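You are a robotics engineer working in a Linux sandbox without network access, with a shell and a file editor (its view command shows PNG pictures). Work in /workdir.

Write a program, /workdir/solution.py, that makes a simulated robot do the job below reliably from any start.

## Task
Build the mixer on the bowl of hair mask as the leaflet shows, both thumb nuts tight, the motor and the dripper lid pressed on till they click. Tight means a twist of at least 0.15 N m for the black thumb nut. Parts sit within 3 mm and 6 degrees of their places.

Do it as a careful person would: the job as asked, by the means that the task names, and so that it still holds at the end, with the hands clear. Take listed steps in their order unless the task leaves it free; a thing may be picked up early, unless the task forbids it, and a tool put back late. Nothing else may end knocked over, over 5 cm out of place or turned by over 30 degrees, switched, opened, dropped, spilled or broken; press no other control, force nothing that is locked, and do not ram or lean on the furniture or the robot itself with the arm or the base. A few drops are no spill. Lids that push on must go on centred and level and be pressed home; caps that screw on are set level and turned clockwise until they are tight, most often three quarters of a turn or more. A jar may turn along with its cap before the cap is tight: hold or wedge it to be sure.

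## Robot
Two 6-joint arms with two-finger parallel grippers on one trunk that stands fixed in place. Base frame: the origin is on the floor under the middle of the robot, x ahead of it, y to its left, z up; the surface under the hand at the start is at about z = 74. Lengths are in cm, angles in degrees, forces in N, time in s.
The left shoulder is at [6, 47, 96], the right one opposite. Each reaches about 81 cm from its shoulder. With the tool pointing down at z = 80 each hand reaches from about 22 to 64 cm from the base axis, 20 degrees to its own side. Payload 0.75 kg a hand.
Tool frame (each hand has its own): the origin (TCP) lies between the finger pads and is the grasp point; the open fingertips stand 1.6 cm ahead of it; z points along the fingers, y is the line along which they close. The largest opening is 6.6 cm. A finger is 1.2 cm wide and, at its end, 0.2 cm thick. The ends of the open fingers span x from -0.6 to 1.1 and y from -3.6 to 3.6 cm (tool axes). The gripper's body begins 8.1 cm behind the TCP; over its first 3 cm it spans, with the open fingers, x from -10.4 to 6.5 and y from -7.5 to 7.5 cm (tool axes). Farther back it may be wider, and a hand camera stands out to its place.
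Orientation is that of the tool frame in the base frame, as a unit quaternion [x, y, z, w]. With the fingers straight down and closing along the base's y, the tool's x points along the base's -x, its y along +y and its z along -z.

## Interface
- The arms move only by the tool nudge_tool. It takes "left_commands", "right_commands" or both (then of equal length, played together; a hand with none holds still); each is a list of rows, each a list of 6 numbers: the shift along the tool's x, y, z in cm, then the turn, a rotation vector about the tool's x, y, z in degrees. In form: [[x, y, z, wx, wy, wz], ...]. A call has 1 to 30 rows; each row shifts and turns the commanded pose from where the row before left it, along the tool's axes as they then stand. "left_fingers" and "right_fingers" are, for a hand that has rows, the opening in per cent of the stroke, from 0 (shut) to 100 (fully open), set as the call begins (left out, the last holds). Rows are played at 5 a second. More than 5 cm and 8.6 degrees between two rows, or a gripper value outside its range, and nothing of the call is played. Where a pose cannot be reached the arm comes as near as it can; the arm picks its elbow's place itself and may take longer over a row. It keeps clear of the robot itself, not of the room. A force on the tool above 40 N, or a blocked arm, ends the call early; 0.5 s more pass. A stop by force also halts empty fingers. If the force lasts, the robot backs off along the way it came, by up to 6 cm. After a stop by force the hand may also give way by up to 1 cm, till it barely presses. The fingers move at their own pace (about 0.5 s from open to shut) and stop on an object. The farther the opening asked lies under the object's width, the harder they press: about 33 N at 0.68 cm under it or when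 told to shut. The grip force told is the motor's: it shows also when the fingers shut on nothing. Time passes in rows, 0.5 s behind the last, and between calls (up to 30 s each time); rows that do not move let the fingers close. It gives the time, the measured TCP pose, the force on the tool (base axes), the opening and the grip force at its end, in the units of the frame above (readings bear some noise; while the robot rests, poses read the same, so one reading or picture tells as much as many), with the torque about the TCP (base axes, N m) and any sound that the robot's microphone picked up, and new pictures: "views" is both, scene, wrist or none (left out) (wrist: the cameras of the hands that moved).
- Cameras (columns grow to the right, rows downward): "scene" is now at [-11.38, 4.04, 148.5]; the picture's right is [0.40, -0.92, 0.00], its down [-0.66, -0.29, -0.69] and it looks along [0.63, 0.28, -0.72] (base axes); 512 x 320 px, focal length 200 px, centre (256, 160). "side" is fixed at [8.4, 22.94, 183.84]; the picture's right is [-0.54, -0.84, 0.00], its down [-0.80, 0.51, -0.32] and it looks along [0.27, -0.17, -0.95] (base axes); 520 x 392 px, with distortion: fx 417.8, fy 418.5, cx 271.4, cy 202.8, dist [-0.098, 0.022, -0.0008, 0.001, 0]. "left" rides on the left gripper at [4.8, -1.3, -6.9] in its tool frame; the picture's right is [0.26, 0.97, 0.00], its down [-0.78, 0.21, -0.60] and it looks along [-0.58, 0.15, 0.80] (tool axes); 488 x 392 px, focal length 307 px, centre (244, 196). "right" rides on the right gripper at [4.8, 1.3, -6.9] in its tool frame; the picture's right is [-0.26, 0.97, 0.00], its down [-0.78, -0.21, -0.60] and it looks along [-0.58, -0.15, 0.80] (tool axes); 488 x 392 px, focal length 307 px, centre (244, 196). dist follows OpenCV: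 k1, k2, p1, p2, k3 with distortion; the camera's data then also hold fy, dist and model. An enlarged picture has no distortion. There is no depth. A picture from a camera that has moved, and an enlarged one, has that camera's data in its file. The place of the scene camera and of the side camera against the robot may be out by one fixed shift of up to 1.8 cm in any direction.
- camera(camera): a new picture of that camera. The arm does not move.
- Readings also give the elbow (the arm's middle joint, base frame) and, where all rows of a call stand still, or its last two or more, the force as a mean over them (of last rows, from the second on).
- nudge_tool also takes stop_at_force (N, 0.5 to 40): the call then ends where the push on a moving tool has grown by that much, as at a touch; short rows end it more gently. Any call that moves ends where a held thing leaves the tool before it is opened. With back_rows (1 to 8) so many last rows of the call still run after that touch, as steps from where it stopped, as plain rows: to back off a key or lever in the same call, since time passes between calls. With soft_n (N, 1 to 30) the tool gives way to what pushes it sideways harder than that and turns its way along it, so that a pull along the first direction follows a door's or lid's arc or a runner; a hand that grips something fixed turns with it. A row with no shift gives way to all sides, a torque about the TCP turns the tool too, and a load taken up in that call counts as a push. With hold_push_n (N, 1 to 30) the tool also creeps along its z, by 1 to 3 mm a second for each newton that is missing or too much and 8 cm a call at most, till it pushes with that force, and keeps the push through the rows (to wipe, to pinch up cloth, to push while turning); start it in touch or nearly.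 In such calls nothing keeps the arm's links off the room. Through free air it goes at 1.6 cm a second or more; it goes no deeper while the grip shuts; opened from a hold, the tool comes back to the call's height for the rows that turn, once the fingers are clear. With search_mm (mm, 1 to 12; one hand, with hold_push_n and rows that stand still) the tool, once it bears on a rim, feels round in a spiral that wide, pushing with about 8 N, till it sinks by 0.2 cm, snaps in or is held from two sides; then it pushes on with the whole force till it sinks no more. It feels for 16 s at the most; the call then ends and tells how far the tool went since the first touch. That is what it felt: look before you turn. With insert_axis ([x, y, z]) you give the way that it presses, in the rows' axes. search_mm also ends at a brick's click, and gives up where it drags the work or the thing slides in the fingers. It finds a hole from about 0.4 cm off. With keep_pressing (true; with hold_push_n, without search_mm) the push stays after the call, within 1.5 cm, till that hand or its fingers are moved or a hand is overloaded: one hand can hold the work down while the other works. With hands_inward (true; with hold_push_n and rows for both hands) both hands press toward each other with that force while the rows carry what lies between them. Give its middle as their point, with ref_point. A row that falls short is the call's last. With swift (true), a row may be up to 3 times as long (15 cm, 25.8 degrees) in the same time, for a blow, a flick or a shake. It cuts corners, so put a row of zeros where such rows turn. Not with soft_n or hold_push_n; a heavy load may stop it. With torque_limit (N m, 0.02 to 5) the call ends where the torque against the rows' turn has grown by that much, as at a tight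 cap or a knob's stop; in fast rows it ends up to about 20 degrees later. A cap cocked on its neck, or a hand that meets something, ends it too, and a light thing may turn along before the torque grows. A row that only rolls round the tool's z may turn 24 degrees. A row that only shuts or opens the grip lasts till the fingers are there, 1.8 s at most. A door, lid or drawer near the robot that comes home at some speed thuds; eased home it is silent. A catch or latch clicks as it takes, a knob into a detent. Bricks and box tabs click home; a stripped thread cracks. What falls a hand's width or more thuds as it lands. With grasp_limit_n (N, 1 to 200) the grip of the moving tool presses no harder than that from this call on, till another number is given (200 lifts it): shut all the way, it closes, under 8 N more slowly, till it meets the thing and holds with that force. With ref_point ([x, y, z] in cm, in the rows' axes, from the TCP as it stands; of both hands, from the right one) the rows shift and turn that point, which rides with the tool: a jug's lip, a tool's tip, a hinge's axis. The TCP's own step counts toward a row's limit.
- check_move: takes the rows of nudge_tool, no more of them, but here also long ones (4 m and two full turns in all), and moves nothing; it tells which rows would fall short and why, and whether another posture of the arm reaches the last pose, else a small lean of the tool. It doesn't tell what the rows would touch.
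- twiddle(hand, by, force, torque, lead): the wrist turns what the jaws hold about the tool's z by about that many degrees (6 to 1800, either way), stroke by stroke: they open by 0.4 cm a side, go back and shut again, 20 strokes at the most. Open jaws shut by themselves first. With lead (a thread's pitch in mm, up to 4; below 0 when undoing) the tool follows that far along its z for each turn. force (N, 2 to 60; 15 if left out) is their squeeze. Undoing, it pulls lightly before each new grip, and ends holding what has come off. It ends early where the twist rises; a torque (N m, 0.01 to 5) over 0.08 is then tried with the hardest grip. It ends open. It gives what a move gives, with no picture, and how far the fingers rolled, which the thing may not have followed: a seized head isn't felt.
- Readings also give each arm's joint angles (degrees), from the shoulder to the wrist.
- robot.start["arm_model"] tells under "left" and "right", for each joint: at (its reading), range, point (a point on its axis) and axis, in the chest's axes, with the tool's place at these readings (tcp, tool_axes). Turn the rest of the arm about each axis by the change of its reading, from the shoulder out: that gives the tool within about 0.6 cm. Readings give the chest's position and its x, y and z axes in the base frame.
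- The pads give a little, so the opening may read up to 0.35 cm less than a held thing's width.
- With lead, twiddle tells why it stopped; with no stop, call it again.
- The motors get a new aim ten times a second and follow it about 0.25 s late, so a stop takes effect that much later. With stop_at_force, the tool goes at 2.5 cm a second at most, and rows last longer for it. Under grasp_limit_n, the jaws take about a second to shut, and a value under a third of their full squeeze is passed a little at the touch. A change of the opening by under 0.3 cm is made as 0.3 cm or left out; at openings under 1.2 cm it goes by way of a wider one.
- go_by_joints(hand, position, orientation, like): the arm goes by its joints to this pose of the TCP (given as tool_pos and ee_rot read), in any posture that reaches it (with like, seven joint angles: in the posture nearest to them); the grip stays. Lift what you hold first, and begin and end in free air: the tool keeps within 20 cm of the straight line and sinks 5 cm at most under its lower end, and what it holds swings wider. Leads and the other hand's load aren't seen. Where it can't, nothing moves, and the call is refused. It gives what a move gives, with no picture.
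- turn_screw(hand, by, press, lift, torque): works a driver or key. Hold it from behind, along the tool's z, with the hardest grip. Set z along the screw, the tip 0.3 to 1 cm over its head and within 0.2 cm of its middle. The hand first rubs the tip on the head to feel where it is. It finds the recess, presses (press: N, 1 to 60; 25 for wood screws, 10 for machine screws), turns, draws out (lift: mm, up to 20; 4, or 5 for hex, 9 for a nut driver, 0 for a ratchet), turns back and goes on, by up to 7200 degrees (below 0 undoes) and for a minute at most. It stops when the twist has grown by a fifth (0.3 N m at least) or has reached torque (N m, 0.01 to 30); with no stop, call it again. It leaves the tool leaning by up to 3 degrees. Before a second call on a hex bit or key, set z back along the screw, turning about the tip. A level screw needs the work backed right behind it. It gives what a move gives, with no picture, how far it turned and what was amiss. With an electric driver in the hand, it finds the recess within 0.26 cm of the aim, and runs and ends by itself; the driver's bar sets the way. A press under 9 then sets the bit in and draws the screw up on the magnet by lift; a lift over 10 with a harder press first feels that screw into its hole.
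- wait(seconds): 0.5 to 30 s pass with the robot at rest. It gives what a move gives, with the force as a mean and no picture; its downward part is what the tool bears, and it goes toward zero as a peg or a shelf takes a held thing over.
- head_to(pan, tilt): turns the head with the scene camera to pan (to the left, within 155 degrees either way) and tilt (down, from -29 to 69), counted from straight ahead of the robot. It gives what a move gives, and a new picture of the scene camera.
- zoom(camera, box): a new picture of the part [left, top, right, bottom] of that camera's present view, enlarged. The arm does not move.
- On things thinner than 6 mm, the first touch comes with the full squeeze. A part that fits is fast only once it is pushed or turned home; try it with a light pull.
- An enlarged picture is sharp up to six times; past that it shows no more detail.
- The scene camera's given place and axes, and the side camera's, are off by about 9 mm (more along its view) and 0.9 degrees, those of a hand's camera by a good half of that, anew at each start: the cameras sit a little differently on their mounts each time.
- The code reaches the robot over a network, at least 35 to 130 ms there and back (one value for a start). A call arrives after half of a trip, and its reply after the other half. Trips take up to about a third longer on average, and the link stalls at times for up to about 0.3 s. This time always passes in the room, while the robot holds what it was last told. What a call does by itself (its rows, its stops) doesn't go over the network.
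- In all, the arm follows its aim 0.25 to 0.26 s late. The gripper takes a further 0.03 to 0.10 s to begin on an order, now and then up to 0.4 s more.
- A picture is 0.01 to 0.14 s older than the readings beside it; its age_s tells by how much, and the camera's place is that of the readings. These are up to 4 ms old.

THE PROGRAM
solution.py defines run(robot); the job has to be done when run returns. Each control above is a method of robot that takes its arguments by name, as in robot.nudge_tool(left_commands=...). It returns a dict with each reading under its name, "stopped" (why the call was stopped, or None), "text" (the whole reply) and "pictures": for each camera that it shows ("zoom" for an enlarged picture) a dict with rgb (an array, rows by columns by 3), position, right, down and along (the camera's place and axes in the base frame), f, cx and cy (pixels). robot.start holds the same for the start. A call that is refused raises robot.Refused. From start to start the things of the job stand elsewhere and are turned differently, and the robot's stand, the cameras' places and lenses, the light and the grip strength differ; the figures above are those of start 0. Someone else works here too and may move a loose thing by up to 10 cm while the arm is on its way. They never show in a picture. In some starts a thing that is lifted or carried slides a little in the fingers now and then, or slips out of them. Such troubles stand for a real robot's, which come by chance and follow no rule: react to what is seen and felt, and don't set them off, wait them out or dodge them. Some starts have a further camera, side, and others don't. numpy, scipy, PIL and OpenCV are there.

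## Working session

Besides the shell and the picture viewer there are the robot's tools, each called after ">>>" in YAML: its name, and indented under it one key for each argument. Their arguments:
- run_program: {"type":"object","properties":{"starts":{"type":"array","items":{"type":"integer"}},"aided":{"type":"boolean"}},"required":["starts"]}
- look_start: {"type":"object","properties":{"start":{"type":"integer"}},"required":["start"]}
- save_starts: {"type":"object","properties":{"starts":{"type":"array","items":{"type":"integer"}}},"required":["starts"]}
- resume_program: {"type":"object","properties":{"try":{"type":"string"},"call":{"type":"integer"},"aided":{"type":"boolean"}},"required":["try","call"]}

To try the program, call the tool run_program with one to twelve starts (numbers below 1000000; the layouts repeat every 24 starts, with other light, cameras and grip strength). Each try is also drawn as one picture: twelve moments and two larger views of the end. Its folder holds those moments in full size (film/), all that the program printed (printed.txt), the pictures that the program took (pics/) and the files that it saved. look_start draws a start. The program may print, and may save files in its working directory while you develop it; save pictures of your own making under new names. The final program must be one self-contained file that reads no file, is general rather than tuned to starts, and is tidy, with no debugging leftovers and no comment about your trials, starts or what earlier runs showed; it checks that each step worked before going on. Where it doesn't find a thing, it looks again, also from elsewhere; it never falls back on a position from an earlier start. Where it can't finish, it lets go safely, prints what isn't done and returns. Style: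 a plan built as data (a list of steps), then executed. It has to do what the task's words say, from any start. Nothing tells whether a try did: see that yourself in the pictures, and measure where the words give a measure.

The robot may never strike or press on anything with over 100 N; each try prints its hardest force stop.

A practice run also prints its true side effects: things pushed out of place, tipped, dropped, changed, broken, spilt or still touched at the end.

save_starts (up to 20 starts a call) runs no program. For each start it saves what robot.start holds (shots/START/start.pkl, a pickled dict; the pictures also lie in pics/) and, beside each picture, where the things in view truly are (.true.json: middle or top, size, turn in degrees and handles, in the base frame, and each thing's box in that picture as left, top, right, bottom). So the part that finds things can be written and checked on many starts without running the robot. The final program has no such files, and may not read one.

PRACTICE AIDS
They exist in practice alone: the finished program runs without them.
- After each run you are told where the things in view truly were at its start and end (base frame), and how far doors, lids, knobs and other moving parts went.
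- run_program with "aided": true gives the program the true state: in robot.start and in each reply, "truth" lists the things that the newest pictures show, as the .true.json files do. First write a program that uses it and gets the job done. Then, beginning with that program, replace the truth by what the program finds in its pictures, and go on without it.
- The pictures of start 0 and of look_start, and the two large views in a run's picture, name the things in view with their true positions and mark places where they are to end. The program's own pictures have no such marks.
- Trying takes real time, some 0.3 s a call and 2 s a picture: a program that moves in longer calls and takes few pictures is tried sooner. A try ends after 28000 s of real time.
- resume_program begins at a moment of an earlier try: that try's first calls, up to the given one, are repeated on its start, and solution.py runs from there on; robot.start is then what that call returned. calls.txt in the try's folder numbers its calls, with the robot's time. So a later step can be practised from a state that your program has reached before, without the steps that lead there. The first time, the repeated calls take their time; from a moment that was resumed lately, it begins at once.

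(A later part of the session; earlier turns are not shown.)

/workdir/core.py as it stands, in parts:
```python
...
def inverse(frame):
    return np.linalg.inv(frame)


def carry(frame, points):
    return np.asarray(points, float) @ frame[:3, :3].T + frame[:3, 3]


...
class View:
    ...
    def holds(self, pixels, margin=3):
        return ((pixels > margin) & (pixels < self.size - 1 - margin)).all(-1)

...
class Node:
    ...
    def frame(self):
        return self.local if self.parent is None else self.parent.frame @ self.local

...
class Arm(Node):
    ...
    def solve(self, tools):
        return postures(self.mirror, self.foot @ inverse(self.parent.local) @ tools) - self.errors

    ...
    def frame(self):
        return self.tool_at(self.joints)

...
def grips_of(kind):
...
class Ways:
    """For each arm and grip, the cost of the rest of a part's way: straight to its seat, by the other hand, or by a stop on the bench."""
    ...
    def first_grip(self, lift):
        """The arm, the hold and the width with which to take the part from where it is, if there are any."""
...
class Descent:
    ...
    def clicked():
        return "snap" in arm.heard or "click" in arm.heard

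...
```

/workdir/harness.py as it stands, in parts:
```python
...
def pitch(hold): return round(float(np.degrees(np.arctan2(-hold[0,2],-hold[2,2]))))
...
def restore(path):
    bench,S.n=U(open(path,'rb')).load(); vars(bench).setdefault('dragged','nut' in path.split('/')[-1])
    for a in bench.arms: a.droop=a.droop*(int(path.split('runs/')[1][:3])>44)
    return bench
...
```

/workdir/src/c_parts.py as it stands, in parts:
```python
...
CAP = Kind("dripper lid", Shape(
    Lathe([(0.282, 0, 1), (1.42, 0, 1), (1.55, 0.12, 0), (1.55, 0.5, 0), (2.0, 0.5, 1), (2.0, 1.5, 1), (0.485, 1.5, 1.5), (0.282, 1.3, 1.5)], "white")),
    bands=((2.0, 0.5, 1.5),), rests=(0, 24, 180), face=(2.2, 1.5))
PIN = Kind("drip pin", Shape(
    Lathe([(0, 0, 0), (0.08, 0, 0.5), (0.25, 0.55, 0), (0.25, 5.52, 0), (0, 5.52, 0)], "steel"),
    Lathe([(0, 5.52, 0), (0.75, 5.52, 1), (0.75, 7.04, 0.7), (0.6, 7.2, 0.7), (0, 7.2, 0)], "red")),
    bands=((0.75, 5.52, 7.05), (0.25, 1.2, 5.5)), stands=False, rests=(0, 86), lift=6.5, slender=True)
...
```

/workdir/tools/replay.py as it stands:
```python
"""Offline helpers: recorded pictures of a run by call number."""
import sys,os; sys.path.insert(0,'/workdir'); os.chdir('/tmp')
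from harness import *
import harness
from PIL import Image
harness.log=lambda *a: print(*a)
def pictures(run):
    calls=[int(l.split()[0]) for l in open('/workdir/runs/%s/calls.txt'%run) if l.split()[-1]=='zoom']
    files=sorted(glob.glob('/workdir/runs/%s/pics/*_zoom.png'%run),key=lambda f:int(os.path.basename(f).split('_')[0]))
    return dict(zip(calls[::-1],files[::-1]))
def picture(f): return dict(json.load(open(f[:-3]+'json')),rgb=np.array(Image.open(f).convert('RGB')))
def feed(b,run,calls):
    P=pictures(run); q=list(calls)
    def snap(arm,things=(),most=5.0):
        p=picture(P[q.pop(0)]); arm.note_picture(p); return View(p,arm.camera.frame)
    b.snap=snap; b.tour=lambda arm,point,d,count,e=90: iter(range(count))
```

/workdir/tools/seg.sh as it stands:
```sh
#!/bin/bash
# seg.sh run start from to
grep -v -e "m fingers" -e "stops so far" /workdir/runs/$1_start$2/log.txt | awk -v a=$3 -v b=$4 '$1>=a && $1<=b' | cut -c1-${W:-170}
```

View /tmp/a.png

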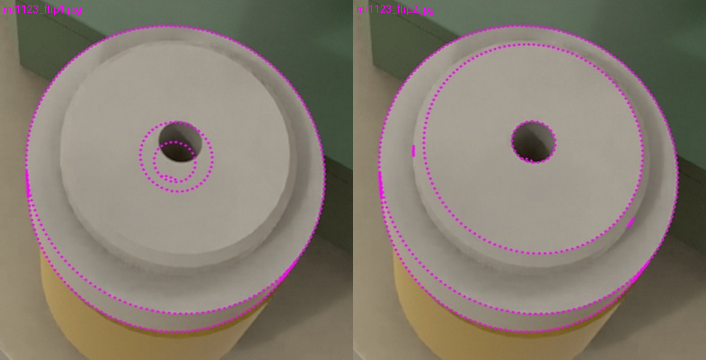

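```bash
cd /workdir && sed -i 's/(0.282, 0, 1), (1.42, 0, 1), (1.55, 0.12, 0)/(0.282, 0, 1), (1.46, 0, 1), (1.55, 0.12, 0)/' src/c_parts.py && python3 tools/build.py && a=$(grep "STEP cover" runs/053_start76/log.txt | head -1 | awk '{print $1}'); b=$(grep "CHECKPOINT cover" runs/053_start76/log.txt | head -1 | awk '{print $1}'); W=150 tools/seg.sh 053 76 $a $b | grep -v -e " m [lr] " -e "spot " -e settle -e "m FAIL" -e sink | head -70
```

```text
 380 SEAT blue gear [0.1  0.05 0.25]
 380 CHECKPOINT blue gear call 380 real 1407 cpu 179 robot 704.5
 380 STEP cover
 380  travel right [ -5. -15. 100.   0.  85.  66.] short -0.2
 381  travel left [33. 26. 67. 11. 80. 57.] short -0.5
 383  travel left [-20. -15. 100.   0.  85.  57.] short -0.5
 384  travel right [39. 36. 66. 10. 70. 64.] short -0.4
 387  travel right [ 20.  34.  83.  50.  58. 110.] short -0.2
 389 IDENT cover [48.81 -7.31 77.19] tilt 0 true [-0.09  0.99 -0.01] 0
 389 PICK right cover pitch 15 w 5.17 at [48.81 -7.31 77.19]
 389  travel right [ 36.  47.  61.  10.  62. -50.] short -0.1
 396   fingers right 0 -> 5.07 33.2
 398   NOFIT cost inf slant 15.0 q [ 58.  70.  12.  -2. 114. 174.] strain inf [1.37 3.95 5.2 ]
 398 STAGE right [36.29  6.71 74.  ]
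 398  travel right [ 60.  49.  60. -11.  59.  31.] short 0.7
 402   moved gear cover [37.7, 4.7, 77.0] -135.0 -> [37.7, 4.7, 76.4] -136.0
 403   fingers right 6.2 -> 6.17 0.1
 404  travel right [ -5. -15. 100.   0.  85.  32.] short -0.0
 405  travel left [58. 36. 66. -2. 78. 53.] short -0.3
 408  travel left [39. 45. 56. 28. 85. 90.] short -0.2
 410 IDENT cover [37.52  5.45 76.26] tilt 0 true [-0.18  0.85 -0.14] 0
 410 PICK left cover pitch 0 w 5.17 at [37.52  5.45 76.26]
 410  travel left [54. 49. 57. -1. 75. 64.] short -0.2
 418   moved gear cover [37.7, 4.7, 76.4] -136.0 -> [37.6, 5.0, 76.4] -135.0
 418   fingers left 0 -> 5.04 32.9
 420  travel left [  38.   31.   66.   -2.   84. -101.] short 1.7
 420 MISHAP cover: no free way for the left arm
 421   fingers left 0 -> 5.04 32.7
 421 STEP cover
 421  travel left [  38.   31.   66.   -2.   84. -101.] short 1.7
 421 MISHAP cover: no free way for the left arm
 422   fingers left 0 -> 5.04 32.2
 422 STEP cover
 422  travel left [  38.   31.   66.   -2.   84. -101.] short 1.6
 422 MISHAP cover: no free way for the left arm
 423   fingers left 0 -> 5.04 32.0
 423 PUT AWAY left
 423 PUT DOWN left
 424  travel left [55. 42. 72. -2. 67. -5.] short 1.5
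 424  travel left [-20. -15. 100.   0.  85.  64.] short 1.6
 424 STEP cover
 424  travel left [  38.   31.   65.   -2.   84. -101.] short 1.6
 424 MISHAP cover: no free way for the left arm
 425   fingers left 0 -> 5.04 32.9
 425 STEP cover
 425  travel left [  38.   31.   65.   -2.   84. -101.] short 1.5
 425 MISHAP cover: no free way for the left arm
 426   fingers left 0 -> 5.04 32.8
 426 STEP cover
 426  travel left [  38.   31.   65.   -2.   84. -101.] short 1.5
 426 MISHAP cover: no free way for the left arm
 427   fingers left 0 -> 5.04 33.1
 427 PUT AWAY left
 427 PUT DOWN left
 428  travel left [55. 42. 72. -2. 67. -5.] short 1.5
 432   moved gear cover [37.7, 6.2, 76.6] 155.0 -> [37.9, 6.2, 76.4] 155.0
 432   fingers left 6.2 -> 6.24 0.1
 433  travel left [-20. -15. 100.   0.  85.  -5.] short -0.2
 447   m h lid score 0.54 seen 349 step [ 0.18 -0.12 -0.16  0.2  -0.09  0.26] chi 0 true [-0.2   0.82  0.03] tilt 0.1/0
 447 FOLLOW BOWL False [49.06 15.59 78.44] 76
 447 STEP cover
 447  travel left [39. 31. 58. -2. 92.  4.] short -0.5
 449  travel left [48. 44. 53.  9. 95. 13.] short -0.4
 452  travel left [ 66.  40.  63. -16.  84.  64.] short -0.1
 454 IDENT cover [37.66  6.98 76.37] tilt 0 true [-0.24  0.78 -0.03] 0
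 454 PICK left cover pitch 0 w 5.17 at [37.66  6.98 76.37]
 454  travel left [55. 42. 70. -1. 68. -4.] short -0.2
 462   fingers left 0 -> 5.05 33.0
 464  travel left [  38.   31.   65.   -2.   84. -100.] short 1.4
 465 FIT left cover pitch 0
```

```bash
cd /workdir && cat src/i_ways.py src/g_grips.py
```

```text
# ---------------------------------------------------------------- ways to bring a part to its seat

BACK = 3.5          # how far the open hand stands back from a part before and after it holds it
LIFT = 3.0
PASS_COST = 4.5
STAGE_COST = 6.0


def reach_costs(bench, arm, thing, holds, widths, frame, rise, care=0.2, room_cost=pinch_cost):
    """What it costs to take or leave a part at a frame with each of the holds; infinite where it can't be done.

    An arm that is nearly straight moves in jerks; care tells how much that matters."""
    tools = frame @ inverse(holds)
    postures = arm.solve(np.array([tools, shift(z=rise) @ tools, tools @ shift(z=-BACK)]))
    cost = np.where(np.abs(postures - postures[0]).max((0, -1)) < 40, strain(postures).max(0), np.inf)
    cost += care * (np.maximum(44 - postures[..., 2].min(0), 0) / 2.5) ** 2
    for failed in thing.failed_grips:
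        cost += 3 * np.maximum(1 - np.linalg.norm((tools - failed) * (1, 1, 1, 0.2), axis=(-1, -2)), 0)
    bodies, within = bench.bodies(thing), np.isfinite(cost)
    cost[within] += pinch_cost(room_for(arm.limb_balls(postures[0][within])[:, 7:], bodies, 1.5), 0.5) - 0.2
    for width in np.unique(widths):
        open_hand, shut_hand = hand_balls(opening(width)), hand_balls(round(width, 1))
        places = np.argwhere(np.isfinite(cost) & (widths == width)[:, None])
        for first in range(0, len(places), 150):
            some = tuple(places[first:first + 150].T)
            there, room = tools[some], np.ones(len(some[0]))
            for moved, hand in ((there, open_hand), (there, shut_hand), (there @ shift(z=-BACK / 2), open_hand),
                                (there @ shift(z=-BACK), open_hand), (shift(z=rise / 2) @ there, shut_hand)):
                free = room > 0.1
                room[free] = np.minimum(room[free], room_for(spread_balls(moved[free], hand), bodies))
            cost[some] += room_cost(room)
    return cost


def easiest(bench, thing, grips, onward=0.0):
    """The arm, the hold and the width with which a hand gets to a thing most easily."""
    costs = np.array([reach_costs(bench, arm, thing, grips.holds, grips.width, thing.frame, 1.0) for arm in bench.arms])
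    costs += grips.cost[:, None] + onward
    if np.isinf(costs.min()):
        raise Mishap(f"no way to get at the {thing.kind.name}")
    side, grip, spin = cheapest(costs)
    return bench.arms[side], grips.holds[grip, spin], grips.width[grip]


def centred_grips(kind, holds):
    """Those of the holds in which the pads, once centred on the whole part or on its wall, meet faces that would not slip out."""
    found = []
    for hold, window in product(holds, (0.7, STROKE)):
        points = carry(hold, skin_of(kind))
        points = points[np.abs(points[:, 1]) < window]
        inner, outer = (points[between_pads(points, margin), 1] for margin in (0.2, -0.2))
        if len(inner) > 15 and np.ptp(outer) - np.ptp(inner) < 0.15 and np.ptp(outer) < min(window * 1.5, STROKE - 1):
            hold, width = shift(0, -(outer.max() + outer.min()) / 2) @ hold, np.ceil(5 * np.ptp(outer)) / 5
            open_hand = spread_balls(inverse(hold) @ [shift(), shift(z=-1.5)], hand_balls(opening(width)))
            room = room_for(open_hand, [(kind.shape, shift())]).min()
            found += [([hold], width, 15 * (np.ptp(outer) - np.ptp(inner)) + 100 / len(inner) + pinch_cost(room))] * bool(room > 0.1)
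    if not found:
        raise Mishap(f"the {kind.name} is out of reach")
    return Grips(*map(np.array, zip(*found)))


def rough_grip(bench, thing):
    """The arm, the hold and the width of some grip on a thing that lies awkwardly, by drawing lots and improving on the best."""
    shape, random = thing.kind.shape, np.random.default_rng(len(thing.failed_grips))
    heading, tilt, roll = random.uniform((0, -70, -30), (360, 70, 30), (150000, 3)).T
    tools = turn(2, heading) @ turn(1, 180 + tilt) @ turn(2, roll)
    spots = shape.centre + shape.half * random.uniform(-0.9, 0.9, (len(tools), 3))
    tools[:, :3, 3] = carry(thing.frame, spots) - tools[:, :3, :3] @ PAD
    holds = inverse(tools[np.isfinite(np.min([strain(arm.solve(tools)) for arm in bench.arms], 0))][:8000]) @ thing.frame
    for spread in (1.0, 1.0, 0.7, 0.5, 0.3):
        grips = centred_grips(thing.kind, holds)
        costs = [reach_costs(bench, arm, thing, grips.holds, grips.width, thing.frame, 1.0, 0.2, lambda room: 10 * np.maximum(0.6 - room, 0))
                 for arm in bench.arms]
        best = grips.holds[np.argsort(np.min(costs, (0, 2)) + grips.cost)[:20], 0]
        holds = np.vstack([best, [nudged(hold, spread * random.normal(0, (0.3, 0.3, 0.3, 4, 4, 4)), PAD) for hold in best for _ in range(80)]])
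    return easiest(bench, thing, centred_grips(thing.kind, holds))


def free_spots(bench, thing, kind, count=4):
    """Level places within both arms' reach and away from the bench's edge, where a kind of part can stand for a while."""
    shape, spots = kind.shape, []
    known = np.vstack([carry(frame, body.hull)[:, :2] for body, frame in (t.body for t in bench.boards + [bench.bowl])])
    planes = ConvexHull(known).equations
    foot = np.c_[shape.hull[:, :2] * (1 + 0.6 / shape.half[0]), np.zeros(len(shape.hull))][::1 + len(shape.hull) // 60]
    others = [t.screen for t in bench.things if t is not thing]
    for x, y, yaw in product(np.arange(24, 58, 1.5), np.arange(-20, 21, 1.5), range(0, 360, 45) if kind.keyed else (0,)):
        far, inward = max(length(arm.foot[:2, 3] - (x, y)) for arm in bench.arms), -(planes @ (x, y, 1)).max()
        frame = shift(x, y) @ turn(2, yaw) @ shift(*-shape.centre[:2])
        if far < 68 and inward > 0.5 * shape.half[0]:
            on = bench.over_board(carry(frame, foot)) > 0
            if on.all() or not on.any():
                frame[2, 3] = BOARD_Z if on.any() else TABLE_Z
                balls = spread_balls(frame, filling_of(kind))
                room = room_for(np.c_[balls[:, :2], np.maximum(balls[:, 2], BOARD_Z + 1.8), balls[:, 3]], others, 4.0)
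                if room > 1.0:
                    spots.append((far - 1.5 * room - (0.7 if thing.kind.stands else 2.0) * min(inward, 6), frame))
    chosen = []
    for _, frame in sorted(spots, key=lambda spot: spot[0]):
        if all(length(difference(frame, other) * (1, 1, 1, 0, 0, 0.04)) > 4 for other in chosen):
            chosen.append(frame)
    return chosen[:count]


def slide_way(bench, arm, thing, tool):
    """The level shift by which the tool, with what it holds, best slides a part to where good grips reach it."""
    grips, balls, options = grips_of(thing.kind), spread_balls(thing.frame, filling_of(thing.kind)), []
    balls[:, 2] = np.maximum(balls[:, 2], lowest(balls) + 0.75)
    level, others = bench.over_board(thing.centre[None])[0] > 0, [t.body for t in bench.things if t not in (thing, arm.load)]
    for way in np.vstack([ring(far, 36) for far in (3, 6, 9, 12, 15)]):
        shifts = np.array([shift(*share * way) for share in np.linspace(0.1, 1, 10)])
        postures = arm.solve(shifts @ tool)
        if np.isfinite(strain(postures)).all() and ((bench.over_board((shifts @ np.r_[thing.centre, 1])[:, :3]) > 0) == level).all():
            if room_for(spread_balls(shifts, balls), others).min() > 0 and bench.clearance(arm, postures, without=[thing]).min() > 0.1:
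                options.append((length((shifts[-1] @ thing.frame - arm.foot)[:2, 3]), shifts[-1]))
    ways = [way for _, way in sorted(options, key=lambda option: option[0])[:12]]
    costs = [min(reach_costs(bench, hand, thing, grips.holds, grips.width, way @ thing.frame, LIFT).min() for hand in bench.arms) for way in ways]
    if not ways:
        raise Mishap(f"there is no room to slide the {thing.kind.name} nearer")
    return ways[np.argmin(costs)]


class Ways:
    """For each arm and grip, the cost of the rest of a part's way: straight to its seat, by the other hand, or by a stop on the bench."""

    def __init__(self, bench, thing, step, base):
        self.bench, self.thing, self.step, self.base, self.grips = bench, thing, step, base, grips_of(thing.kind)
        self.rest = {arm: self.seat_costs(arm, self.grips.holds, self.grips.width).min((0, 2)) for arm in bench.arms}
        self.spots = None

    def costs_at(self, arm, frame, holds=None, lift=LIFT):
        widths = self.grips.width if holds is None else np.array([arm.width])
        return reach_costs(self.bench, arm, self.thing, self.grips.holds if holds is None else holds, widths, frame, lift)

    def seat_costs(self, arm, holds, widths):
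        base, slant = self.base.frame, np.degrees(np.arccos(np.clip(-holds[:, :1, 2, 2], -1, 1)))
        usable = slant[:, 0] < self.step.slant
        costs = np.full((len(self.step.seats),) + holds.shape[:2], np.inf)
        for cost, seat in zip(costs, self.step.seats):
            if usable.any():
                cost[usable] = reach_costs(self.bench, arm, self.thing, holds[usable], widths[usable], base @ seat, self.step.entry + 2, 1.0)
        stretch = length((base @ self.step.seats[0] - arm.foot)[:2, 3])
        blind = self.thing.kind.slender * (holds[:, :1, 0, 3] > arm.lens[0, 3] + 0.2)
        return costs + 2 * (slant / max(self.step.slant, 30)) ** 2 + (max(stretch - 66, 0) / 6) ** 2 + 15 * blind

    def widen(self):
        """Takes in the ways that need more than one grip."""
        if self.spots is None:
            arms, passes = self.bench.arms, passes_of(self.thing.kind)
            frames = free_spots(self.bench, self.thing, self.thing.kind) if self.thing.kind.stands else []
            stops = [{arm: self.costs_at(arm, frame).min(1) for arm in arms} for frame in frames]
            for _ in range(3):
                onward = [STAGE_COST + min((stop[arm] + self.grips.cost + self.rest[arm]).min() for arm in arms) for stop in stops]
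                for arm in arms:
                    passed = PASS_COST + (passes + self.grips.cost + self.rest[arm.mate]).min(1)
                    self.rest[arm] = np.min([self.rest[arm], passed, *[stop[arm] + rest for stop, rest in zip(stops, onward)]], 0)
            self.spots = list(zip(frames, onward))

    def first_grip(self, lift):
        """The arm, the hold and the width with which to take the part from where it is, if there are any."""
        taking = [self.costs_at(arm, self.thing.frame, lift=lift) + self.grips.cost[:, None] for arm in self.bench.arms]
        for _ in range(2):
            costs = np.array([cost + self.rest[arm][:, None] for cost, arm in zip(taking, self.bench.arms)])
            if costs.min() > PASS_COST + 3:
                self.widen()
        side, grip, spin = cheapest(costs)
        return (self.bench.arms[side], self.grips.holds[grip, spin], self.grips.width[grip]) if np.isfinite(costs.min()) else None

    def next_move(self, arm):
        """What the arm that holds the part does next: ("fit", seat), ("stage", frame) or ("pass", holds and widths)."""
        spins = turn(2, np.arange(0, 360, 360 if self.thing.kind.keyed else 5))
        holds = (self.thing.local @ spins)[None]
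        costs = self.seat_costs(arm, holds, np.array([arm.width]))[:, 0]
        seat, spin = cheapest(costs)
        moves = [(costs.min(), "fit", self.step.seats[seat] @ spins[spin].T)]
        if costs.min() > PASS_COST + 3:
            self.widen()
            for frame, onward in self.spots:
                costs = self.costs_at(arm, frame, holds)[0]
                moves.append((costs.min() + onward, "stage", frame @ spins[costs.argmin()].T))
            if not self.thing.kind.keyed:
                costs = pinch_cost(room_to_pass(self.grips, self.thing.local, arm.width, 2))
                costs += (self.grips.cost + self.rest[arm.mate])[:, None]
                best = [np.unravel_index(k, costs.shape) for k in np.argsort(costs, None)[:8] if np.isfinite(costs.flat[k])]
                moves.append((costs.min() + PASS_COST, "pass", [(self.grips.holds[k, 2 * s], self.grips.width[k]) for k, s in best]))
        cost, *move = min(moves, key=lambda option: option[0])
        if np.isinf(cost):
            raise Mishap(f"no way to bring the {self.thing.kind.name} to its place")
        if move[0] == "pass":
            alike = (self.grips.width == arm.width) & (self.grips.holds[:, 0, :3, 2] @ self.thing.local[:3, 2] > 0.97)
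            self.rest[arm][alike] = np.maximum(self.rest[arm][alike], cost) + PASS_COST
        return move


# ---------------------------------------------------------------- ways to hold a part

SPINS = turn(2, np.arange(0, 360, 15))
LEEWAY = 0.5   # between each open finger and the part
AJAR = 0.7     # how far the fingers open where two hands meet


def spread_balls(frames, balls):
    """The balls as each of the frames carries them."""
    middles = balls[:, :3] @ np.swapaxes(frames[..., :3, :3], -1, -2) + frames[..., None, :3, 3]
    return np.concatenate([middles, np.broadcast_to(balls[:, 3:], middles.shape[:-1] + (1,))], -1)


def lowest(balls):
    return (balls[..., 2] - balls[..., 3]).min(-1)


@cache
def filling_of(kind):
    """Balls that fill a part, for keeping it clear of things while it is carried."""
    shape, size = kind.shape, max(kind.shape.radius / 6, 0.5)
    grid = np.array(list(product(*[fill(c - h, c + h, 0.7 * size) for c, h in zip(shape.centre, shape.half)])))
    inside = grid[shape.distance(grid) < 0.5 * size]
    return np.c_[inside, np.full(len(inside), 0.7 * size)]


@cache
def skin_of(kind):
    """Points all over the surface of a part."""
    shape = kind.shape
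    points = shape.centre + (shape.half + 0.03) * np.random.default_rng(0).uniform(-1, 1, (150000, 3))
    return points[np.abs(shape.distance(points)) < 0.03][:2500]


def room_for(balls, bodies, limit=1.0):
    """For each set of balls, its least distance from the bodies, up to a limit."""
    flat = balls.reshape(-1, 4)
    gap = np.full(len(flat), limit)
    if len(flat):
        low, high = flat[:, :3].min(0) - 6, flat[:, :3].max(0) + 6
        for shape, frame in bodies:
            centre = carry(frame, shape.centre)
            if (centre + shape.radius > low).all() and (centre - shape.radius < high).all():
                local = carry(inverse(frame), flat[:, :3])
                near = (np.abs(local - shape.centre) - shape.half).max(1) < flat[:, 3] + limit
                if near.any():
                    gap[near] = np.minimum(gap[near], shape.distance(local[near]) - flat[near, 3])
    return gap.reshape(balls.shape[:-1]).min(-1)


def opening(width):
    return round(min(width + 2 * LEEWAY, STROKE), 1)


def between_pads(points, margin=0.0):
    """Which points, in the tool's frame, lie between the pads and so far within their edges."""
    x, back = points[..., 0], TIP - points[..., 2]
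    return (back > 0.05 + margin) & (back < 1.8 - margin) & (x > margin - 0.12 - 0.36 * back) & (x < 0.8 - margin + 0.2 * back)


def bite(holds, handle, low, high):
    """How long a piece of a band lies between the pads."""
    axis = np.array([(*handle, height, 0) for height in np.linspace(low, high, 60)])
    return (high - low) * between_pads(spread_balls(holds, axis)).mean(-1)


@dataclass
class Grips:
    """All ways to hold a kind of part: holds[k, s] is the part's frame in the tool's, for grip k at spin s."""

    holds: np.ndarray
    width: np.ndarray
    cost: np.ndarray


def holds_on(kind, band, pitch, spin):
    """A few good holds on one band of a part at one pitch, each with the length that it grasps."""
    radius, low, high = band
    long = high - low > 2.5
    heights = np.linspace(low + 0.8, high - 0.8, 3) if long else np.linspace(low + 0.2, high - 0.2, 5)
    across = 0.0 if kind is NUT and pitch == 0 else 0.3
    holds = np.array([shift(across, 0, depth) @ turn(1, 180 + pitch) @ spin @ shift(-kind.handle[0], -kind.handle[1], -height)
                      for height in heights for depth in ((0.7,) if long or kind.keyed else (0.7, 0.9, 1.1, 1.3))])
    grasped, body = bite(holds, kind.handle, low, high), [(kind.shape, shift())]
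    shut = spread_balls(inverse(holds), hand_balls(round(2 * radius + 0.4, 1)))
    wide = spread_balls(inverse(holds)[:, None] @ [shift(), shift(z=-1.5)], hand_balls(opening(2 * radius)))
    good = (grasped > 0.42) & (room_for(shut, body) > 0.15) & (room_for(wide, body).min(1) > 0.15)
    holds, grasped = holds[good], grasped[good]
    if long or not good.any():
        return zip(holds, grasped)
    tips = (inverse(holds) @ (0.35, 0, TIP, 1))[:, 2]
    shallow = tips * np.cos(np.radians(pitch))
    best = [(grasped + 0.01 * shallow).argmax(), (np.minimum(grasped, 0.6) + 0.1 * shallow).argmax(), tips.argmax(), tips.argmin()]
    best = list(set(best[:1 if kind.keyed else 4 if 45 < abs(pitch) < 135 else 2] + [shallow.argmax()] * (not kind.keyed)))
    return zip(holds[best], grasped[best])


@cache
def grips_of(kind):
    found = []
    pitches, spins = (range(-60, 61, 15), SPINS) if kind.keyed else (range(-165, 181, 15), SPINS[:1])
    for band, pitch, spin in product(kind.bands, pitches, spins):
        for hold, grasped in holds_on(kind, band, pitch, spin):
            lever = carry(hold, kind.shape.centre) - PAD
            cost = grasped ** (-3 if kind.slender else -1) + kind.bands.index(band)
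            cost += kind.heft * length(lever) + 0.15 * abs(lever[0]) * kind.keyed
            found.append(([hold] if kind.keyed else hold @ SPINS, 2 * band[0], cost))
    return Grips(*map(np.array, zip(*found)))


def room_to_pass(grips, hold, width, stride):
    """For each grip and every so many of its spins, how well a second hand clears the one that has the part."""
    tools = hold @ inverse(grips.holds[:, ::stride])
    room = np.where(tools[..., 2, 2] < 0.05, 0.8, 0)
    for other, (mine, theirs) in product(np.unique(grips.width), ((0, 0), (0, AJAR), (AJAR, 0))):
        free = (room > 0.1) & (grips.width == other)[:, None]
        balls = spread_balls(tools[free], hand_balls(round(other + theirs, 1)))
        room[free] = np.minimum(room[free], room_for(balls, [(hand_shape(round(width + mine, 1)), shift())], 0.8))
    return room


def pinch_cost(room, least=0.1):
    return np.where(room > least, 0.3 / np.maximum(room, least), np.inf)


@cache
def passes_of(kind):
    """The cost of passing a part from each grip to each other grip."""
    grips = grips_of(kind)
    if kind.keyed:
        return np.full((len(grips.width),) * 2, np.inf)
    return np.array([pinch_cost(room_to_pass(grips, holds[0], width, 6).max(1), 0.2) for holds, width in zip(grips.holds, grips.width)])
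```

```bash
cd /workdir && n=$(grep "was stopped on its way" runs/053_start49/log.txt | awk '{print $1}'); W=220 tools/seg.sh 053 49 $((n-6)) $((n+1)) | grep -v -e " m [lr] " -e "spot "; for s in 49 40 82 84; do for n in $(grep "missed its place" runs/053_start$s/log.txt | awk '{print $1}'); do echo "-- $s $n"; W=150 tools/seg.sh 053 $s $((n-4)) $((n)) | grep -v -e "m [lr] lid" -e "m [lr] cover" -e settle | uniq | grep -e "thumb nut" -e sink -e "nut off" | tail -6; done; done
```

```text
 848   settle [ 0.08  0.   -0.01 -0.09  0.11  0.28]
 850   fingers right 0 -> 4.29 33.1
 852 PASS right [0, 0, 15, 15, 0, 0, 0, 0]
 852  travel right [ 36.  24.  71.  62.  84. -91.] short -0.2
 853    ! nudge_tool stopped in row 6 (right hand): the held thing left the tool; the commanded pose is now the measured one []
 853 MISHAP motor: the right arm was stopped on its way
 854   fingers right 0 -> 0.0 17.0
-- 49 488
 485   sink to 0.62 at 0.88 aside [0. 0.] off [ 0.09 -0.09  0.    0.05 -0.13  0.25] F [0.4, 0.3, 10.0] gap 2.02
 486   m l thumb nut score 0.42 seen 218 step [-0.01  0.   -0.01  0.62  1.04  0.06] chi 2 true [ 0.21  0.   -0.03] tilt 0.7/1
 486   m l thumb nut score 0.42 seen 217 step [-0.01  0.   -0.01  0.58  1.19  0.04] chi 0 true [ 0.2   0.   -0.04] tilt 0.8/1
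 486   m l thumb nut score 0.41 seen 217 step [-0.01  0.   -0.01  0.57  1.21  0.04] chi 0 true [ 0.2   0.   -0.04] tilt 0.8/1
 487   nut off [0.33 0.72 0.87]
 488 MISHAP thumb nut 1: the thumb nut has missed its place
-- 49 529
 526   nut off [0.23 0.9  0.25]
 526   sink to 0.62 at 0.90 aside [0. 0.] off [ 0.13 -0.2   0.   -0.17 -0.18 -0.02] F [-1.6, 0.4, 10.2] gap 2.07
 527   m l thumb nut score 0.45 seen 215 step [ 0.   -0.01  0.01 -0.14  0.24  0.01] chi 0 true [ 0.22  0.04 -0.  ] tilt 0.5/0
 528   nut off [0.39 0.82 0.48]
 529 MISHAP thumb nut 1: the thumb nut has missed its place
-- 49 698
 695   nut off [0.09 0.74 0.1 ]
 695   sink to 0.62 at 0.74 aside [0. 0.] off [-0.02 -0.08 -0.    0.1   0.01  0.02] F [2.7, -2.8, 4.4] gap 2.01
 696   m l thumb nut score 0.47 seen 222 step [-0.01  0.08 -0.   -1.01 -1.72  0.  ] chi 9 true [0.16 0.   0.02] tilt 1.6/2
 697   nut off [0.28 0.63 2.18]
 698 MISHAP thumb nut 2: the thumb nut has missed its place
-- 40 615
 612   nut off [0.09 0.75 0.24]
 612   sink to 0.62 at 0.75 aside [0. 0.] off [ 0.05 -0.07  0.   -0.15 -0.19 -0.32] F [2.2, -0.8, 5.9] gap 2.01
 613   m l thumb nut score 0.53 seen 217 step [-0.03  0.05 -0.05 -0.04 -0.39 -0.01] chi 1 true [-0.02  0.1  -0.12] tilt 0.8/0
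 614   nut off [0.28 0.7  0.53]
 615 MISHAP thumb nut 2: the thumb nut has missed its place
-- 82 629
 626   nut off [0.11 0.87 0.36]
 626   sink to 0.62 at 0.87 aside [0. 0.] off [ 0.05 -0.1  -0.   -0.29 -0.2   0.02] F [-3.5, 1.3, 8.1] gap 2.05
 627   m l thumb nut score 0.53 seen 216 step [ 0.01 -0.01  0.02  0.13  0.09 -0.01] chi 0 true [0.47 0.15 0.07] tilt 0.8/1
 628   nut off [0.27 0.84 0.5 ]
 629 MISHAP thumb nut 2: the thumb nut has missed its place
-- 84 504
 501   nut off [0.12 0.85 0.52]
 501   sink to 0.62 at 0.85 aside [0. 0.] off [ 0.09 -0.09 -0.   -0.28 -0.44 -0.07] F [15.5, -8.1, 12.3] gap 2.03
 502   m l thumb nut score 0.48 seen 226 step [-0.    0.01  0.01  0.4  -0.25 -0.01] chi 1 true [ 0.09 -0.26  0.06] tilt 0.8/0
 503   nut off [0.31 0.86 0.84]
 504 MISHAP thumb nut 1: the thumb nut has missed its place
-- 84 523
 520   sink to 0.62 at 1.06 aside [0. 0.] off [ 0.12 -0.   -0.   -0.16 -0.22  0.12] F [-11.9, 5.7, 5.0] gap 2.03
 521   m l thumb nut score 0.48 seen 219 step [-0.09  0.07 -0.2  -1.36 -0.57 -0.09] chi 5 true [ 0.13 -0.39  0.17] tilt 1.5/1
 523 MISHAP thumb nut 1: the thumb nut has missed its place
```

```bash
cd /workdir && for s in 49 53 84; do n=$(grep "did not get the drip pin" runs/053_start$s/log.txt | awk '{print $1}'); echo "-- $s"; W=160 tools/seg.sh 053 $s $((n-30)) $((n+30)) | grep -e PICK -e PASS -e "fingers" -e MISHAP -e "drip pin score" -e settle -e moved | tail -22; done
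```

```text
-- 49
1041   moved red drip pin [54.9, -15.3, 78.7] -95.0 -> [55.1, -15.1, 78.7] -81.0
1041   fingers right 0 -> 0.0 25.3
1042   fingers right 2.5 -> 2.5 0.1
1043 MISHAP drip pin: the fingers did not get the drip pin
1052   m r drip pin score 0.78 seen 67 step [-0.06  0.01  0.18 -0.05 -0.81 -0.02] chi 0 true [ 0.35 -0.2  -0.24] tilt 0.8/0
1052   m r drip pin score 0.70 seen 70 step [ -0.12   0.12  -0.08   0.53   0.52 -11.31] chi 9 true [ 0.27 -0.19 -0.18] tilt 0.5/0
1052   m FAIL r drip pin score 0.19 seen 83 step [-0.85  0.09  0.58  2.85 -6.43 -4.78] chi 9 true [ 0.79 -1.69 -1.67] tilt 117.0/0
1052   m FAIL r drip pin score 0.02 seen 149 step [ 0.18 -0.28  0.09  1.23  0.15  2.83] chi 2 true [ 0.79 -1.69 -1.67] tilt 117.0/0
1052   m FAIL r drip pin score 0.01 seen 97 step [-0.01  0.26  0.35  2.83 -0.45  0.19] chi 1 true [ 0.78 -0.95 -3.1 ] tilt 79.5/0
1052   m FAIL r drip pin score 0.23 seen 66 step [ -1.06   0.87   0.85 -17.51  -6.63  14.52] chi 19 true [ 0.78 -0.95 -3.1 ] tilt 79.5/0
1052   m r drip pin score 0.78 seen 67 step [-0.06  0.01  0.18 -0.05 -0.81 -0.02] chi 0 true [ 0.35 -0.2  -0.24] tilt 0.8/0
1052   m r drip pin score 0.70 seen 70 step [ -0.12   0.12  -0.08   0.53   0.52 -11.31] chi 9 true [ 0.27 -0.19 -0.18] tilt 0.5/0
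1052 PICK right drip pin pitch -75 w 1.5 at [ 55.37 -15.19  78.52]
1054   m r drip pin score 0.75 seen 75 step [ 0.04  0.15 -0.15  0.24  0.06 -1.98] chi 4 true [ 0.13 -0.13 -0.18] tilt 0.6/0
1058   settle [ 0.03  0.11 -0.03  0.1   0.42  0.34]
1059   moved red drip pin [55.1, -15.1, 78.7] -81.0 -> [55.1, -15.1, 78.7] -87.0
1060   moved red drip pin [55.1, -15.1, 78.7] -87.0 -> [55.8, -15.2, 78.7] -87.0
1060   fingers right 0 -> 1.23 33.2
1062   m r drip pin score 0.55 seen 94 step [ 0.05  0.2  -0.07 -2.47  1.43  0.43] chi 9 true [ 0.14 -0.08 -0.21] tilt 1.8/2
1067   settle [ 0.13 -0.    0.2   0.04 -0.24 -0.07]
1068   m r drip pin score 0.49 seen 97 step [-0.    0.04 -0.08 -0.69 -0.05  0.05] chi 1 true [ 0.17  0.03 -0.22] tilt 1.1/1
1073   settle [-0.08 -0.02 -0.29 -0.11  0.12  0.14]
-- 53
1060   m r drip pin score 0.75 seen 70 step [-0.02 -0.06  0.15  0.22 -0.12 -0.01] chi 0 true [-0.42  0.34 -0.21] tilt 0.2/0
1060   m r drip pin score 0.73 seen 79 step [ 0.2  -0.13 -0.1  -0.13 -0.14  4.57] chi 6 true [-0.44  0.26 -0.09] tilt 0.3/0
1060 PICK right drip pin pitch -75 w 1.5 at [ 55.06 -12.24  78.61]
1063   m r drip pin score 0.73 seen 75 step [ -0.02   0.1   -0.14   0.31   0.38 -11.94] chi 4 true [-0.44  0.27 -0.09] tilt 0.3/0
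1066   settle [-0.02 -0.02 -0.08 -0.12  0.4  -0.04]
1068   moved red drip pin [55.5, -12.5, 78.7] -90.0 -> [55.9, -12.1, 78.7] -74.0
1068   fingers right 0 -> 0.0 24.0
1069   fingers right 2.5 -> 2.51 0.1
1070 MISHAP drip pin: the fingers did not get the drip pin
1080   m r drip pin score 0.80 seen 65 step [-0.06  0.    0.23 -0.15 -0.3  -0.02] chi 0 true [-0.46  0.12 -0.23] tilt 0.3/0
1080   m r drip pin score 0.74 seen 73 step [-0.05  0.1  -0.05  0.3   0.4   0.46] chi 6 true [-0.49  0.13 -0.2 ] tilt 0.1/0
1080   m r drip pin score 0.80 seen 65 step [-0.06  0.    0.23 -0.15 -0.3  -0.02] chi 0 true [-0.46  0.12 -0.23] tilt 0.3/0
1080   m r drip pin score 0.74 seen 73 step [-0.05  0.1  -0.05  0.3   0.4   0.46] chi 6 true [-0.49  0.13 -0.2 ] tilt 0.1/0
1080 PICK right drip pin pitch -75 w 1.5 at [ 55.41 -11.97  78.5 ]
1082   m r drip pin score 0.81 seen 75 step [ 0.01  0.1  -0.12  0.15 -0.13  2.54] chi 3 true [-0.49  0.16 -0.2 ] tilt 0.2/0
1085   settle [-0.01 -0.05 -0.07 -0.17  0.14  0.06]
1087   fingers right 0 -> 1.32 33.5
1089   m r drip pin score 0.69 seen 86 step [0.03 0.19 0.05 0.87 0.3  0.24] chi 2 true [-0.43  0.17 -0.19] tilt 0.5/1
1091   settle [-0.04 -0.06 -0.3  -0.35  0.05  0.34]
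1092   m r drip pin score 0.63 seen 85 step [ 0.   -0.   -0.01 -0.29 -0.05  0.01] chi 0 true [-0.67  0.07 -0.27] tilt 0.8/1
1094   settle [-0.03  0.02 -0.05 -0.3   0.04  0.07]
1099   m r drip pin score 0.67 seen 79 step [-0.    0.03 -0.01  0.34  0.03  0.02] chi 0 true [-0.78  0.19 -0.14] tilt 0.4/1
-- 84
 988   moved red drip pin [59.9, -23.0, 78.7] -92.0 -> [60.0, -22.9, 78.7] -84.0
 988   fingers right 0 -> 0.0 23.6
 989   moved red drip pin [60.0, -22.9, 78.7] -84.0 -> [59.9, -22.9, 78.7] -93.0
 989   fingers right 2.5 -> 2.5 0.0
 990 MISHAP drip pin: the fingers did not get the drip pin
1000   m r drip pin score 0.79 seen 67 step [-0.08  0.01  0.26 -0.04 -0.41 -0.01] chi 0 true [ 0.15 -0.56 -0.22] tilt 0.4/0
1000   m r drip pin score 0.72 seen 70 step [ -0.1    0.04   0.04   0.57   0.34 -23.04] chi 8 true [ 0.06 -0.56 -0.16] tilt 0.4/0
1000   m FAIL r drip pin score 0.21 seen 60 step [ 0.3  -0.03 -0.72  1.02  3.24  0.51] chi 1 true [ 0.02  0.01 -2.69] tilt 97.7/0
1000   m FAIL r drip pin score 0.05 seen 105 step [ 0.87  0.13 -0.14  1.52  3.4   7.69] chi 5 true [ 0.02  0.01 -2.69] tilt 97.7/0
1000   m FAIL r drip pin score 0.09 seen 90 step [ 1.13  0.47 -0.89  6.64 12.45 12.22] chi 10 true [ 0.26  0.68 -2.26] tilt 105.5/0
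1000   m r drip pin score 0.78 seen 66 step [-0.97  1.34  0.42 12.33 13.76 -2.99] chi 48 true [ 0.21 -0.65 -0.02] tilt 0.5/0
1000   m r drip pin score 0.72 seen 71 step [-0.17  0.11  0.33  0.43  0.4   0.3 ] chi 11 true [-0.17 -0.57 -0.27] tilt 0.2/0
1000   m r drip pin score 0.79 seen 67 step [-0.08  0.01  0.26 -0.04 -0.41 -0.01] chi 0 true [ 0.15 -0.56 -0.22] tilt 0.4/0
1000   m r drip pin score 0.72 seen 70 step [ -0.1    0.04   0.04   0.57   0.34 -23.04] chi 8 true [ 0.06 -0.56 -0.16] tilt 0.4/0
1000 PICK right drip pin pitch -75 w 1.5 at [ 59.96 -23.46  78.54]
1002   m r drip pin score 0.81 seen 75 step [ 0.05  0.02 -0.16  0.1  -0.03  0.29] chi 4 true [ 0.21 -0.59 -0.16] tilt 0.4/0
1006   settle [-0.06  0.09 -0.04  0.01  0.13  0.31]
1008   fingers right 0 -> 1.33 32.7
1010   m r drip pin score 0.61 seen 100 step [ 0.11  0.08  0.01 -0.4  -1.1   0.16] chi 1 true [ 0.29 -0.53 -0.18] tilt 1.7/2
1015   settle [ 0.07 -0.1   0.07 -0.3  -0.25 -0.06]
1016   m r drip pin score 0.55 seen 99 step [-0.02 -0.04 -0.01 -0.73  0.27  0.08] chi 1 true [ 0.14 -0.57 -0.16] tilt 1.1/1
1020   settle [ 0.    0.01 -0.02  0.1  -0.03 -0.13]
```

```bash
cd /workdir && cat > /tmp/t3.py <<'E'
import sys; sys.path.insert(0,'/workdir/tools')
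from replay import *
g=grips_of(PIN)
for k in range(len(g.width)):
    h=g.holds[k,0]
    if 50<abs(pitch(h))<100 and g.width[k]>1: print(k,pitch(h),'head centre in tool',carry(h,(0,0,6.3)),'cost %.2f'%g.cost[k])
for s in (49,53,84,40,76,81,82,83,86,87,56):
    b=restore('/workdir/runs/053_start%d/ck/dripper lid clicked.pkl'%s); pin=b.all(PIN)[0]; st=[x for x in PLAN if x.name=='drip pin'][0]
    w=Ways(b,pin,st,b.fitted['dripper lid']); arm,h,wd=w.first_grip(6.5); t=pin.frame@inverse(h)
    print(s,arm.side,pitch(h),carry(h,(0,0,6.3)),'dir',t[:3,2],arm.solve(t).round())
E
python3 /tmp/t3.py; grep -h "PICK .* drip pin" runs/053_*/log.txt | cut -c1-60 | head -30; sed -n 108,151p src/c_parts.py
```

```text
14 -90 head centre in tool [0.31 0.   0.7 ] cost 0.34
15 -90 head centre in tool [0.88 0.   0.7 ] cost 1.41
16 -90 head centre in tool [-0.25  0.    0.7 ] cost 1.19
17 -75 head centre in tool [0.31 0.   0.7 ] cost 0.33
18 -75 head centre in tool [0.86 0.   0.55] cost 1.19
19 -75 head centre in tool [-0.23  0.    1.44] cost 2.75
20 -60 head centre in tool [0.31 0.   0.69] cost 0.31
21 -60 head centre in tool [0.8  0.   0.41] cost 0.76
22 -60 head centre in tool [-0.18  0.    1.58] cost 2.75
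42 60 head centre in tool [-0.2   0.    0.41] cost 0.45
43 60 head centre in tool [0.78 0.   1.58] cost 2.02
44 60 head centre in tool [0.04 0.   0.55] cost 0.28
45 75 head centre in tool [0.29 0.   0.7 ] cost 0.34
46 75 head centre in tool [-0.26  0.    0.55] cost 0.81
47 75 head centre in tool [0.83 0.   1.44] cost 2.23
48 90 head centre in tool [0.29 0.   0.7 ] cost 0.34
49 90 head centre in tool [-0.28  0.    0.7 ] cost 1.19
50 90 head centre in tool [0.85 0.   0.7 ] cost 1.41
49 right -75 [-0.23  0.    1.44] dir [-0.    0.97 -0.26] [13. 57. 77. 84. 71. 50.]
53 right -75 [-0.23  0.    1.44] dir [-0.    0.97 -0.26] [15. 60. 70. 88. 70. 54.]
84 right -75 [-0.23  0.    1.44] dir [ 0.25  0.93 -0.26] [ 7. 56. 79. 89. 66. 51.]
40 right -30 [0.02 0.   1.58] dir [-0.13  0.48 -0.87] [26. 57. 49. 28. 72. 90.]
76 right -75 [-0.23  0.    1.44] dir [ 0.18  0.95 -0.26] [ 9. 61. 67. 88. 66. 52.]
81 right -30 [0.02 0.   1.58] dir [-0.14  0.48 -0.87] [23. 50. 61. 25. 70. 80.]
82 right -60 [-0.18  0.    1.58] dir [-0.    0.87 -0.5 ] [12. 60. 58. 67. 68. 69.]
83 right -60 [-0.18  0.    1.58] dir [ 0.4  -0.77 -0.5 ] [ 41.  57.  64. -58.  85. -54.]
86 right -30 [0.02 0.   1.58] dir [ 0.36 -0.35 -0.87] [ 40.  52.  57. -27.  72. -84.]
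87 right 30 [0.57 0.   1.58] dir [ 0.43  0.25 -0.87] [29. 45. 71. -2. 33. -1.]
56 right 30 [0.57 0.   1.58] dir [ 0.16  0.47 -0.87] [ 28.  54.  53.  24.  52. -58.]
 888 PICK right drip pin pitch 30 w 1.5 at [ 54.72 -13.19  7
1034 PICK right drip pin pitch -75 w 1.5 at [ 55.21 -15.35  
1052 PICK right drip pin pitch -75 w 1.5 at [ 55.37 -15.19  
1060 PICK right drip pin pitch -75 w 1.5 at [ 55.06 -12.24  
1080 PICK right drip pin pitch -75 w 1.5 at [ 55.41 -11.97  
 604 PICK right drip pin pitch -105 w 1.5 at [ 38.62 -10.86 
1020 PICK right drip pin pitch 30 w 1.5 at [ 59.65 -11.14  7
 957 PICK right drip pin pitch -75 w 1.5 at [ 61.86 -18.01  
1159 PICK right drip pin pitch 30 w 1.5 at [ 56.28 -11.87  7
1255 PICK left drip pin pitch -30 w 1.5 at [39.07 28.46 87.9
1299 PICK left drip pin pitch -30 w 1.5 at [39.01 28.31 87.9
1357 PICK left drip pin pitch -30 w 1.5 at [39.06 28.21 87.8
1407 PICK left drip pin pitch -30 w 1.5 at [39.09 28.28 87.8
1454 PICK left drip pin pitch -30 w 1.5 at [38.91 28.23 87.8
1515 PICK left drip pin pitch -30 w 1.5 at [38.92 28.09 87.8
1562 PICK left drip pin pitch -30 w 1.5 at [38.81 28.07 87.8
 928 PICK right drip pin pitch -30 w 1.5 at [ 54.54 -16.89  
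 922 PICK right drip pin pitch -60 w 1.5 at [ 59.96 -16.88  
 860 PICK right drip pin pitch -60 w 1.5 at [ 55.05 -27.05  
 982 PICK right drip pin pitch -75 w 1.5 at [ 59.99 -23.51  
1000 PICK right drip pin pitch -75 w 1.5 at [ 59.96 -23.46  
 889 PICK right drip pin pitch 30 w 1.5 at [ 55.51 -17.23  7
 918 PICK right drip pin pitch 30 w 1.5 at [ 60.94 -16.79  7


def finger_blocks(gap, sections, grown=0.0):
    return [Block([(x, side * (gap / 2 + y), z + grown) for z, x0, x1, y0, y1 in sections
                   for x in (x0 - grown, x1 + grown) for y in (y0, y1 + grown)], "black") for side in (1, -1)]


@cache
def hand_shape(gap):
    """The hand with its fingers at a gap, a little larger than life."""
    return Shape(*finger_blocks(gap, FINGER[:2], 0.04), *finger_blocks(gap, FINGER[1:], 0.1), *[box(*sides, "black") for sides in PALM])


@cache
def fingertips(gap):
    """The front parts of the fingers, with only the edges that are really there."""
    blocks = finger_blocks(gap, FINGER[:2])
    for block in blocks:
        real = block.ends[:, :, 2].max(1) > 0
        block.ends, block.faces = block.ends[real], block.faces[real]
    return Shape(*blocks)


def fill(low, high, radius):
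    """Middles of a row of balls that just fills a stretch."""
    inner = max(high - low - 2 * radius, 0)
    return (low + high) / 2 + np.linspace(-inner / 2, inner / 2, int(np.ceil(inner / (1.5 * radius))) + 1)


@cache
def hand_balls(gap):
    """Rows of x, y, z and radius that fill the hand."""
    balls, z = [], TIP - 0.1
    while z > -8:
        x0, x1, y0, y1 = (np.interp(-z, [-row[0] for row in FINGER], [row[k] for row in FINGER]) for k in range(1, 5))
        radius = (y1 - y0) / 2
        balls += [(x, side * (gap / 2 + y0 + radius), z, radius) for x in fill(x0, x1, radius) for side in (1, -1)]
        z -= 1.6 * radius
    for sides in PALM:
        radius = min(high - low for low, high in sides) / 2
        balls += [(*middle, 1.1 * radius) for middle in product(*[fill(low, high, radius) for low, high in sides])]
    return np.array(balls)
```

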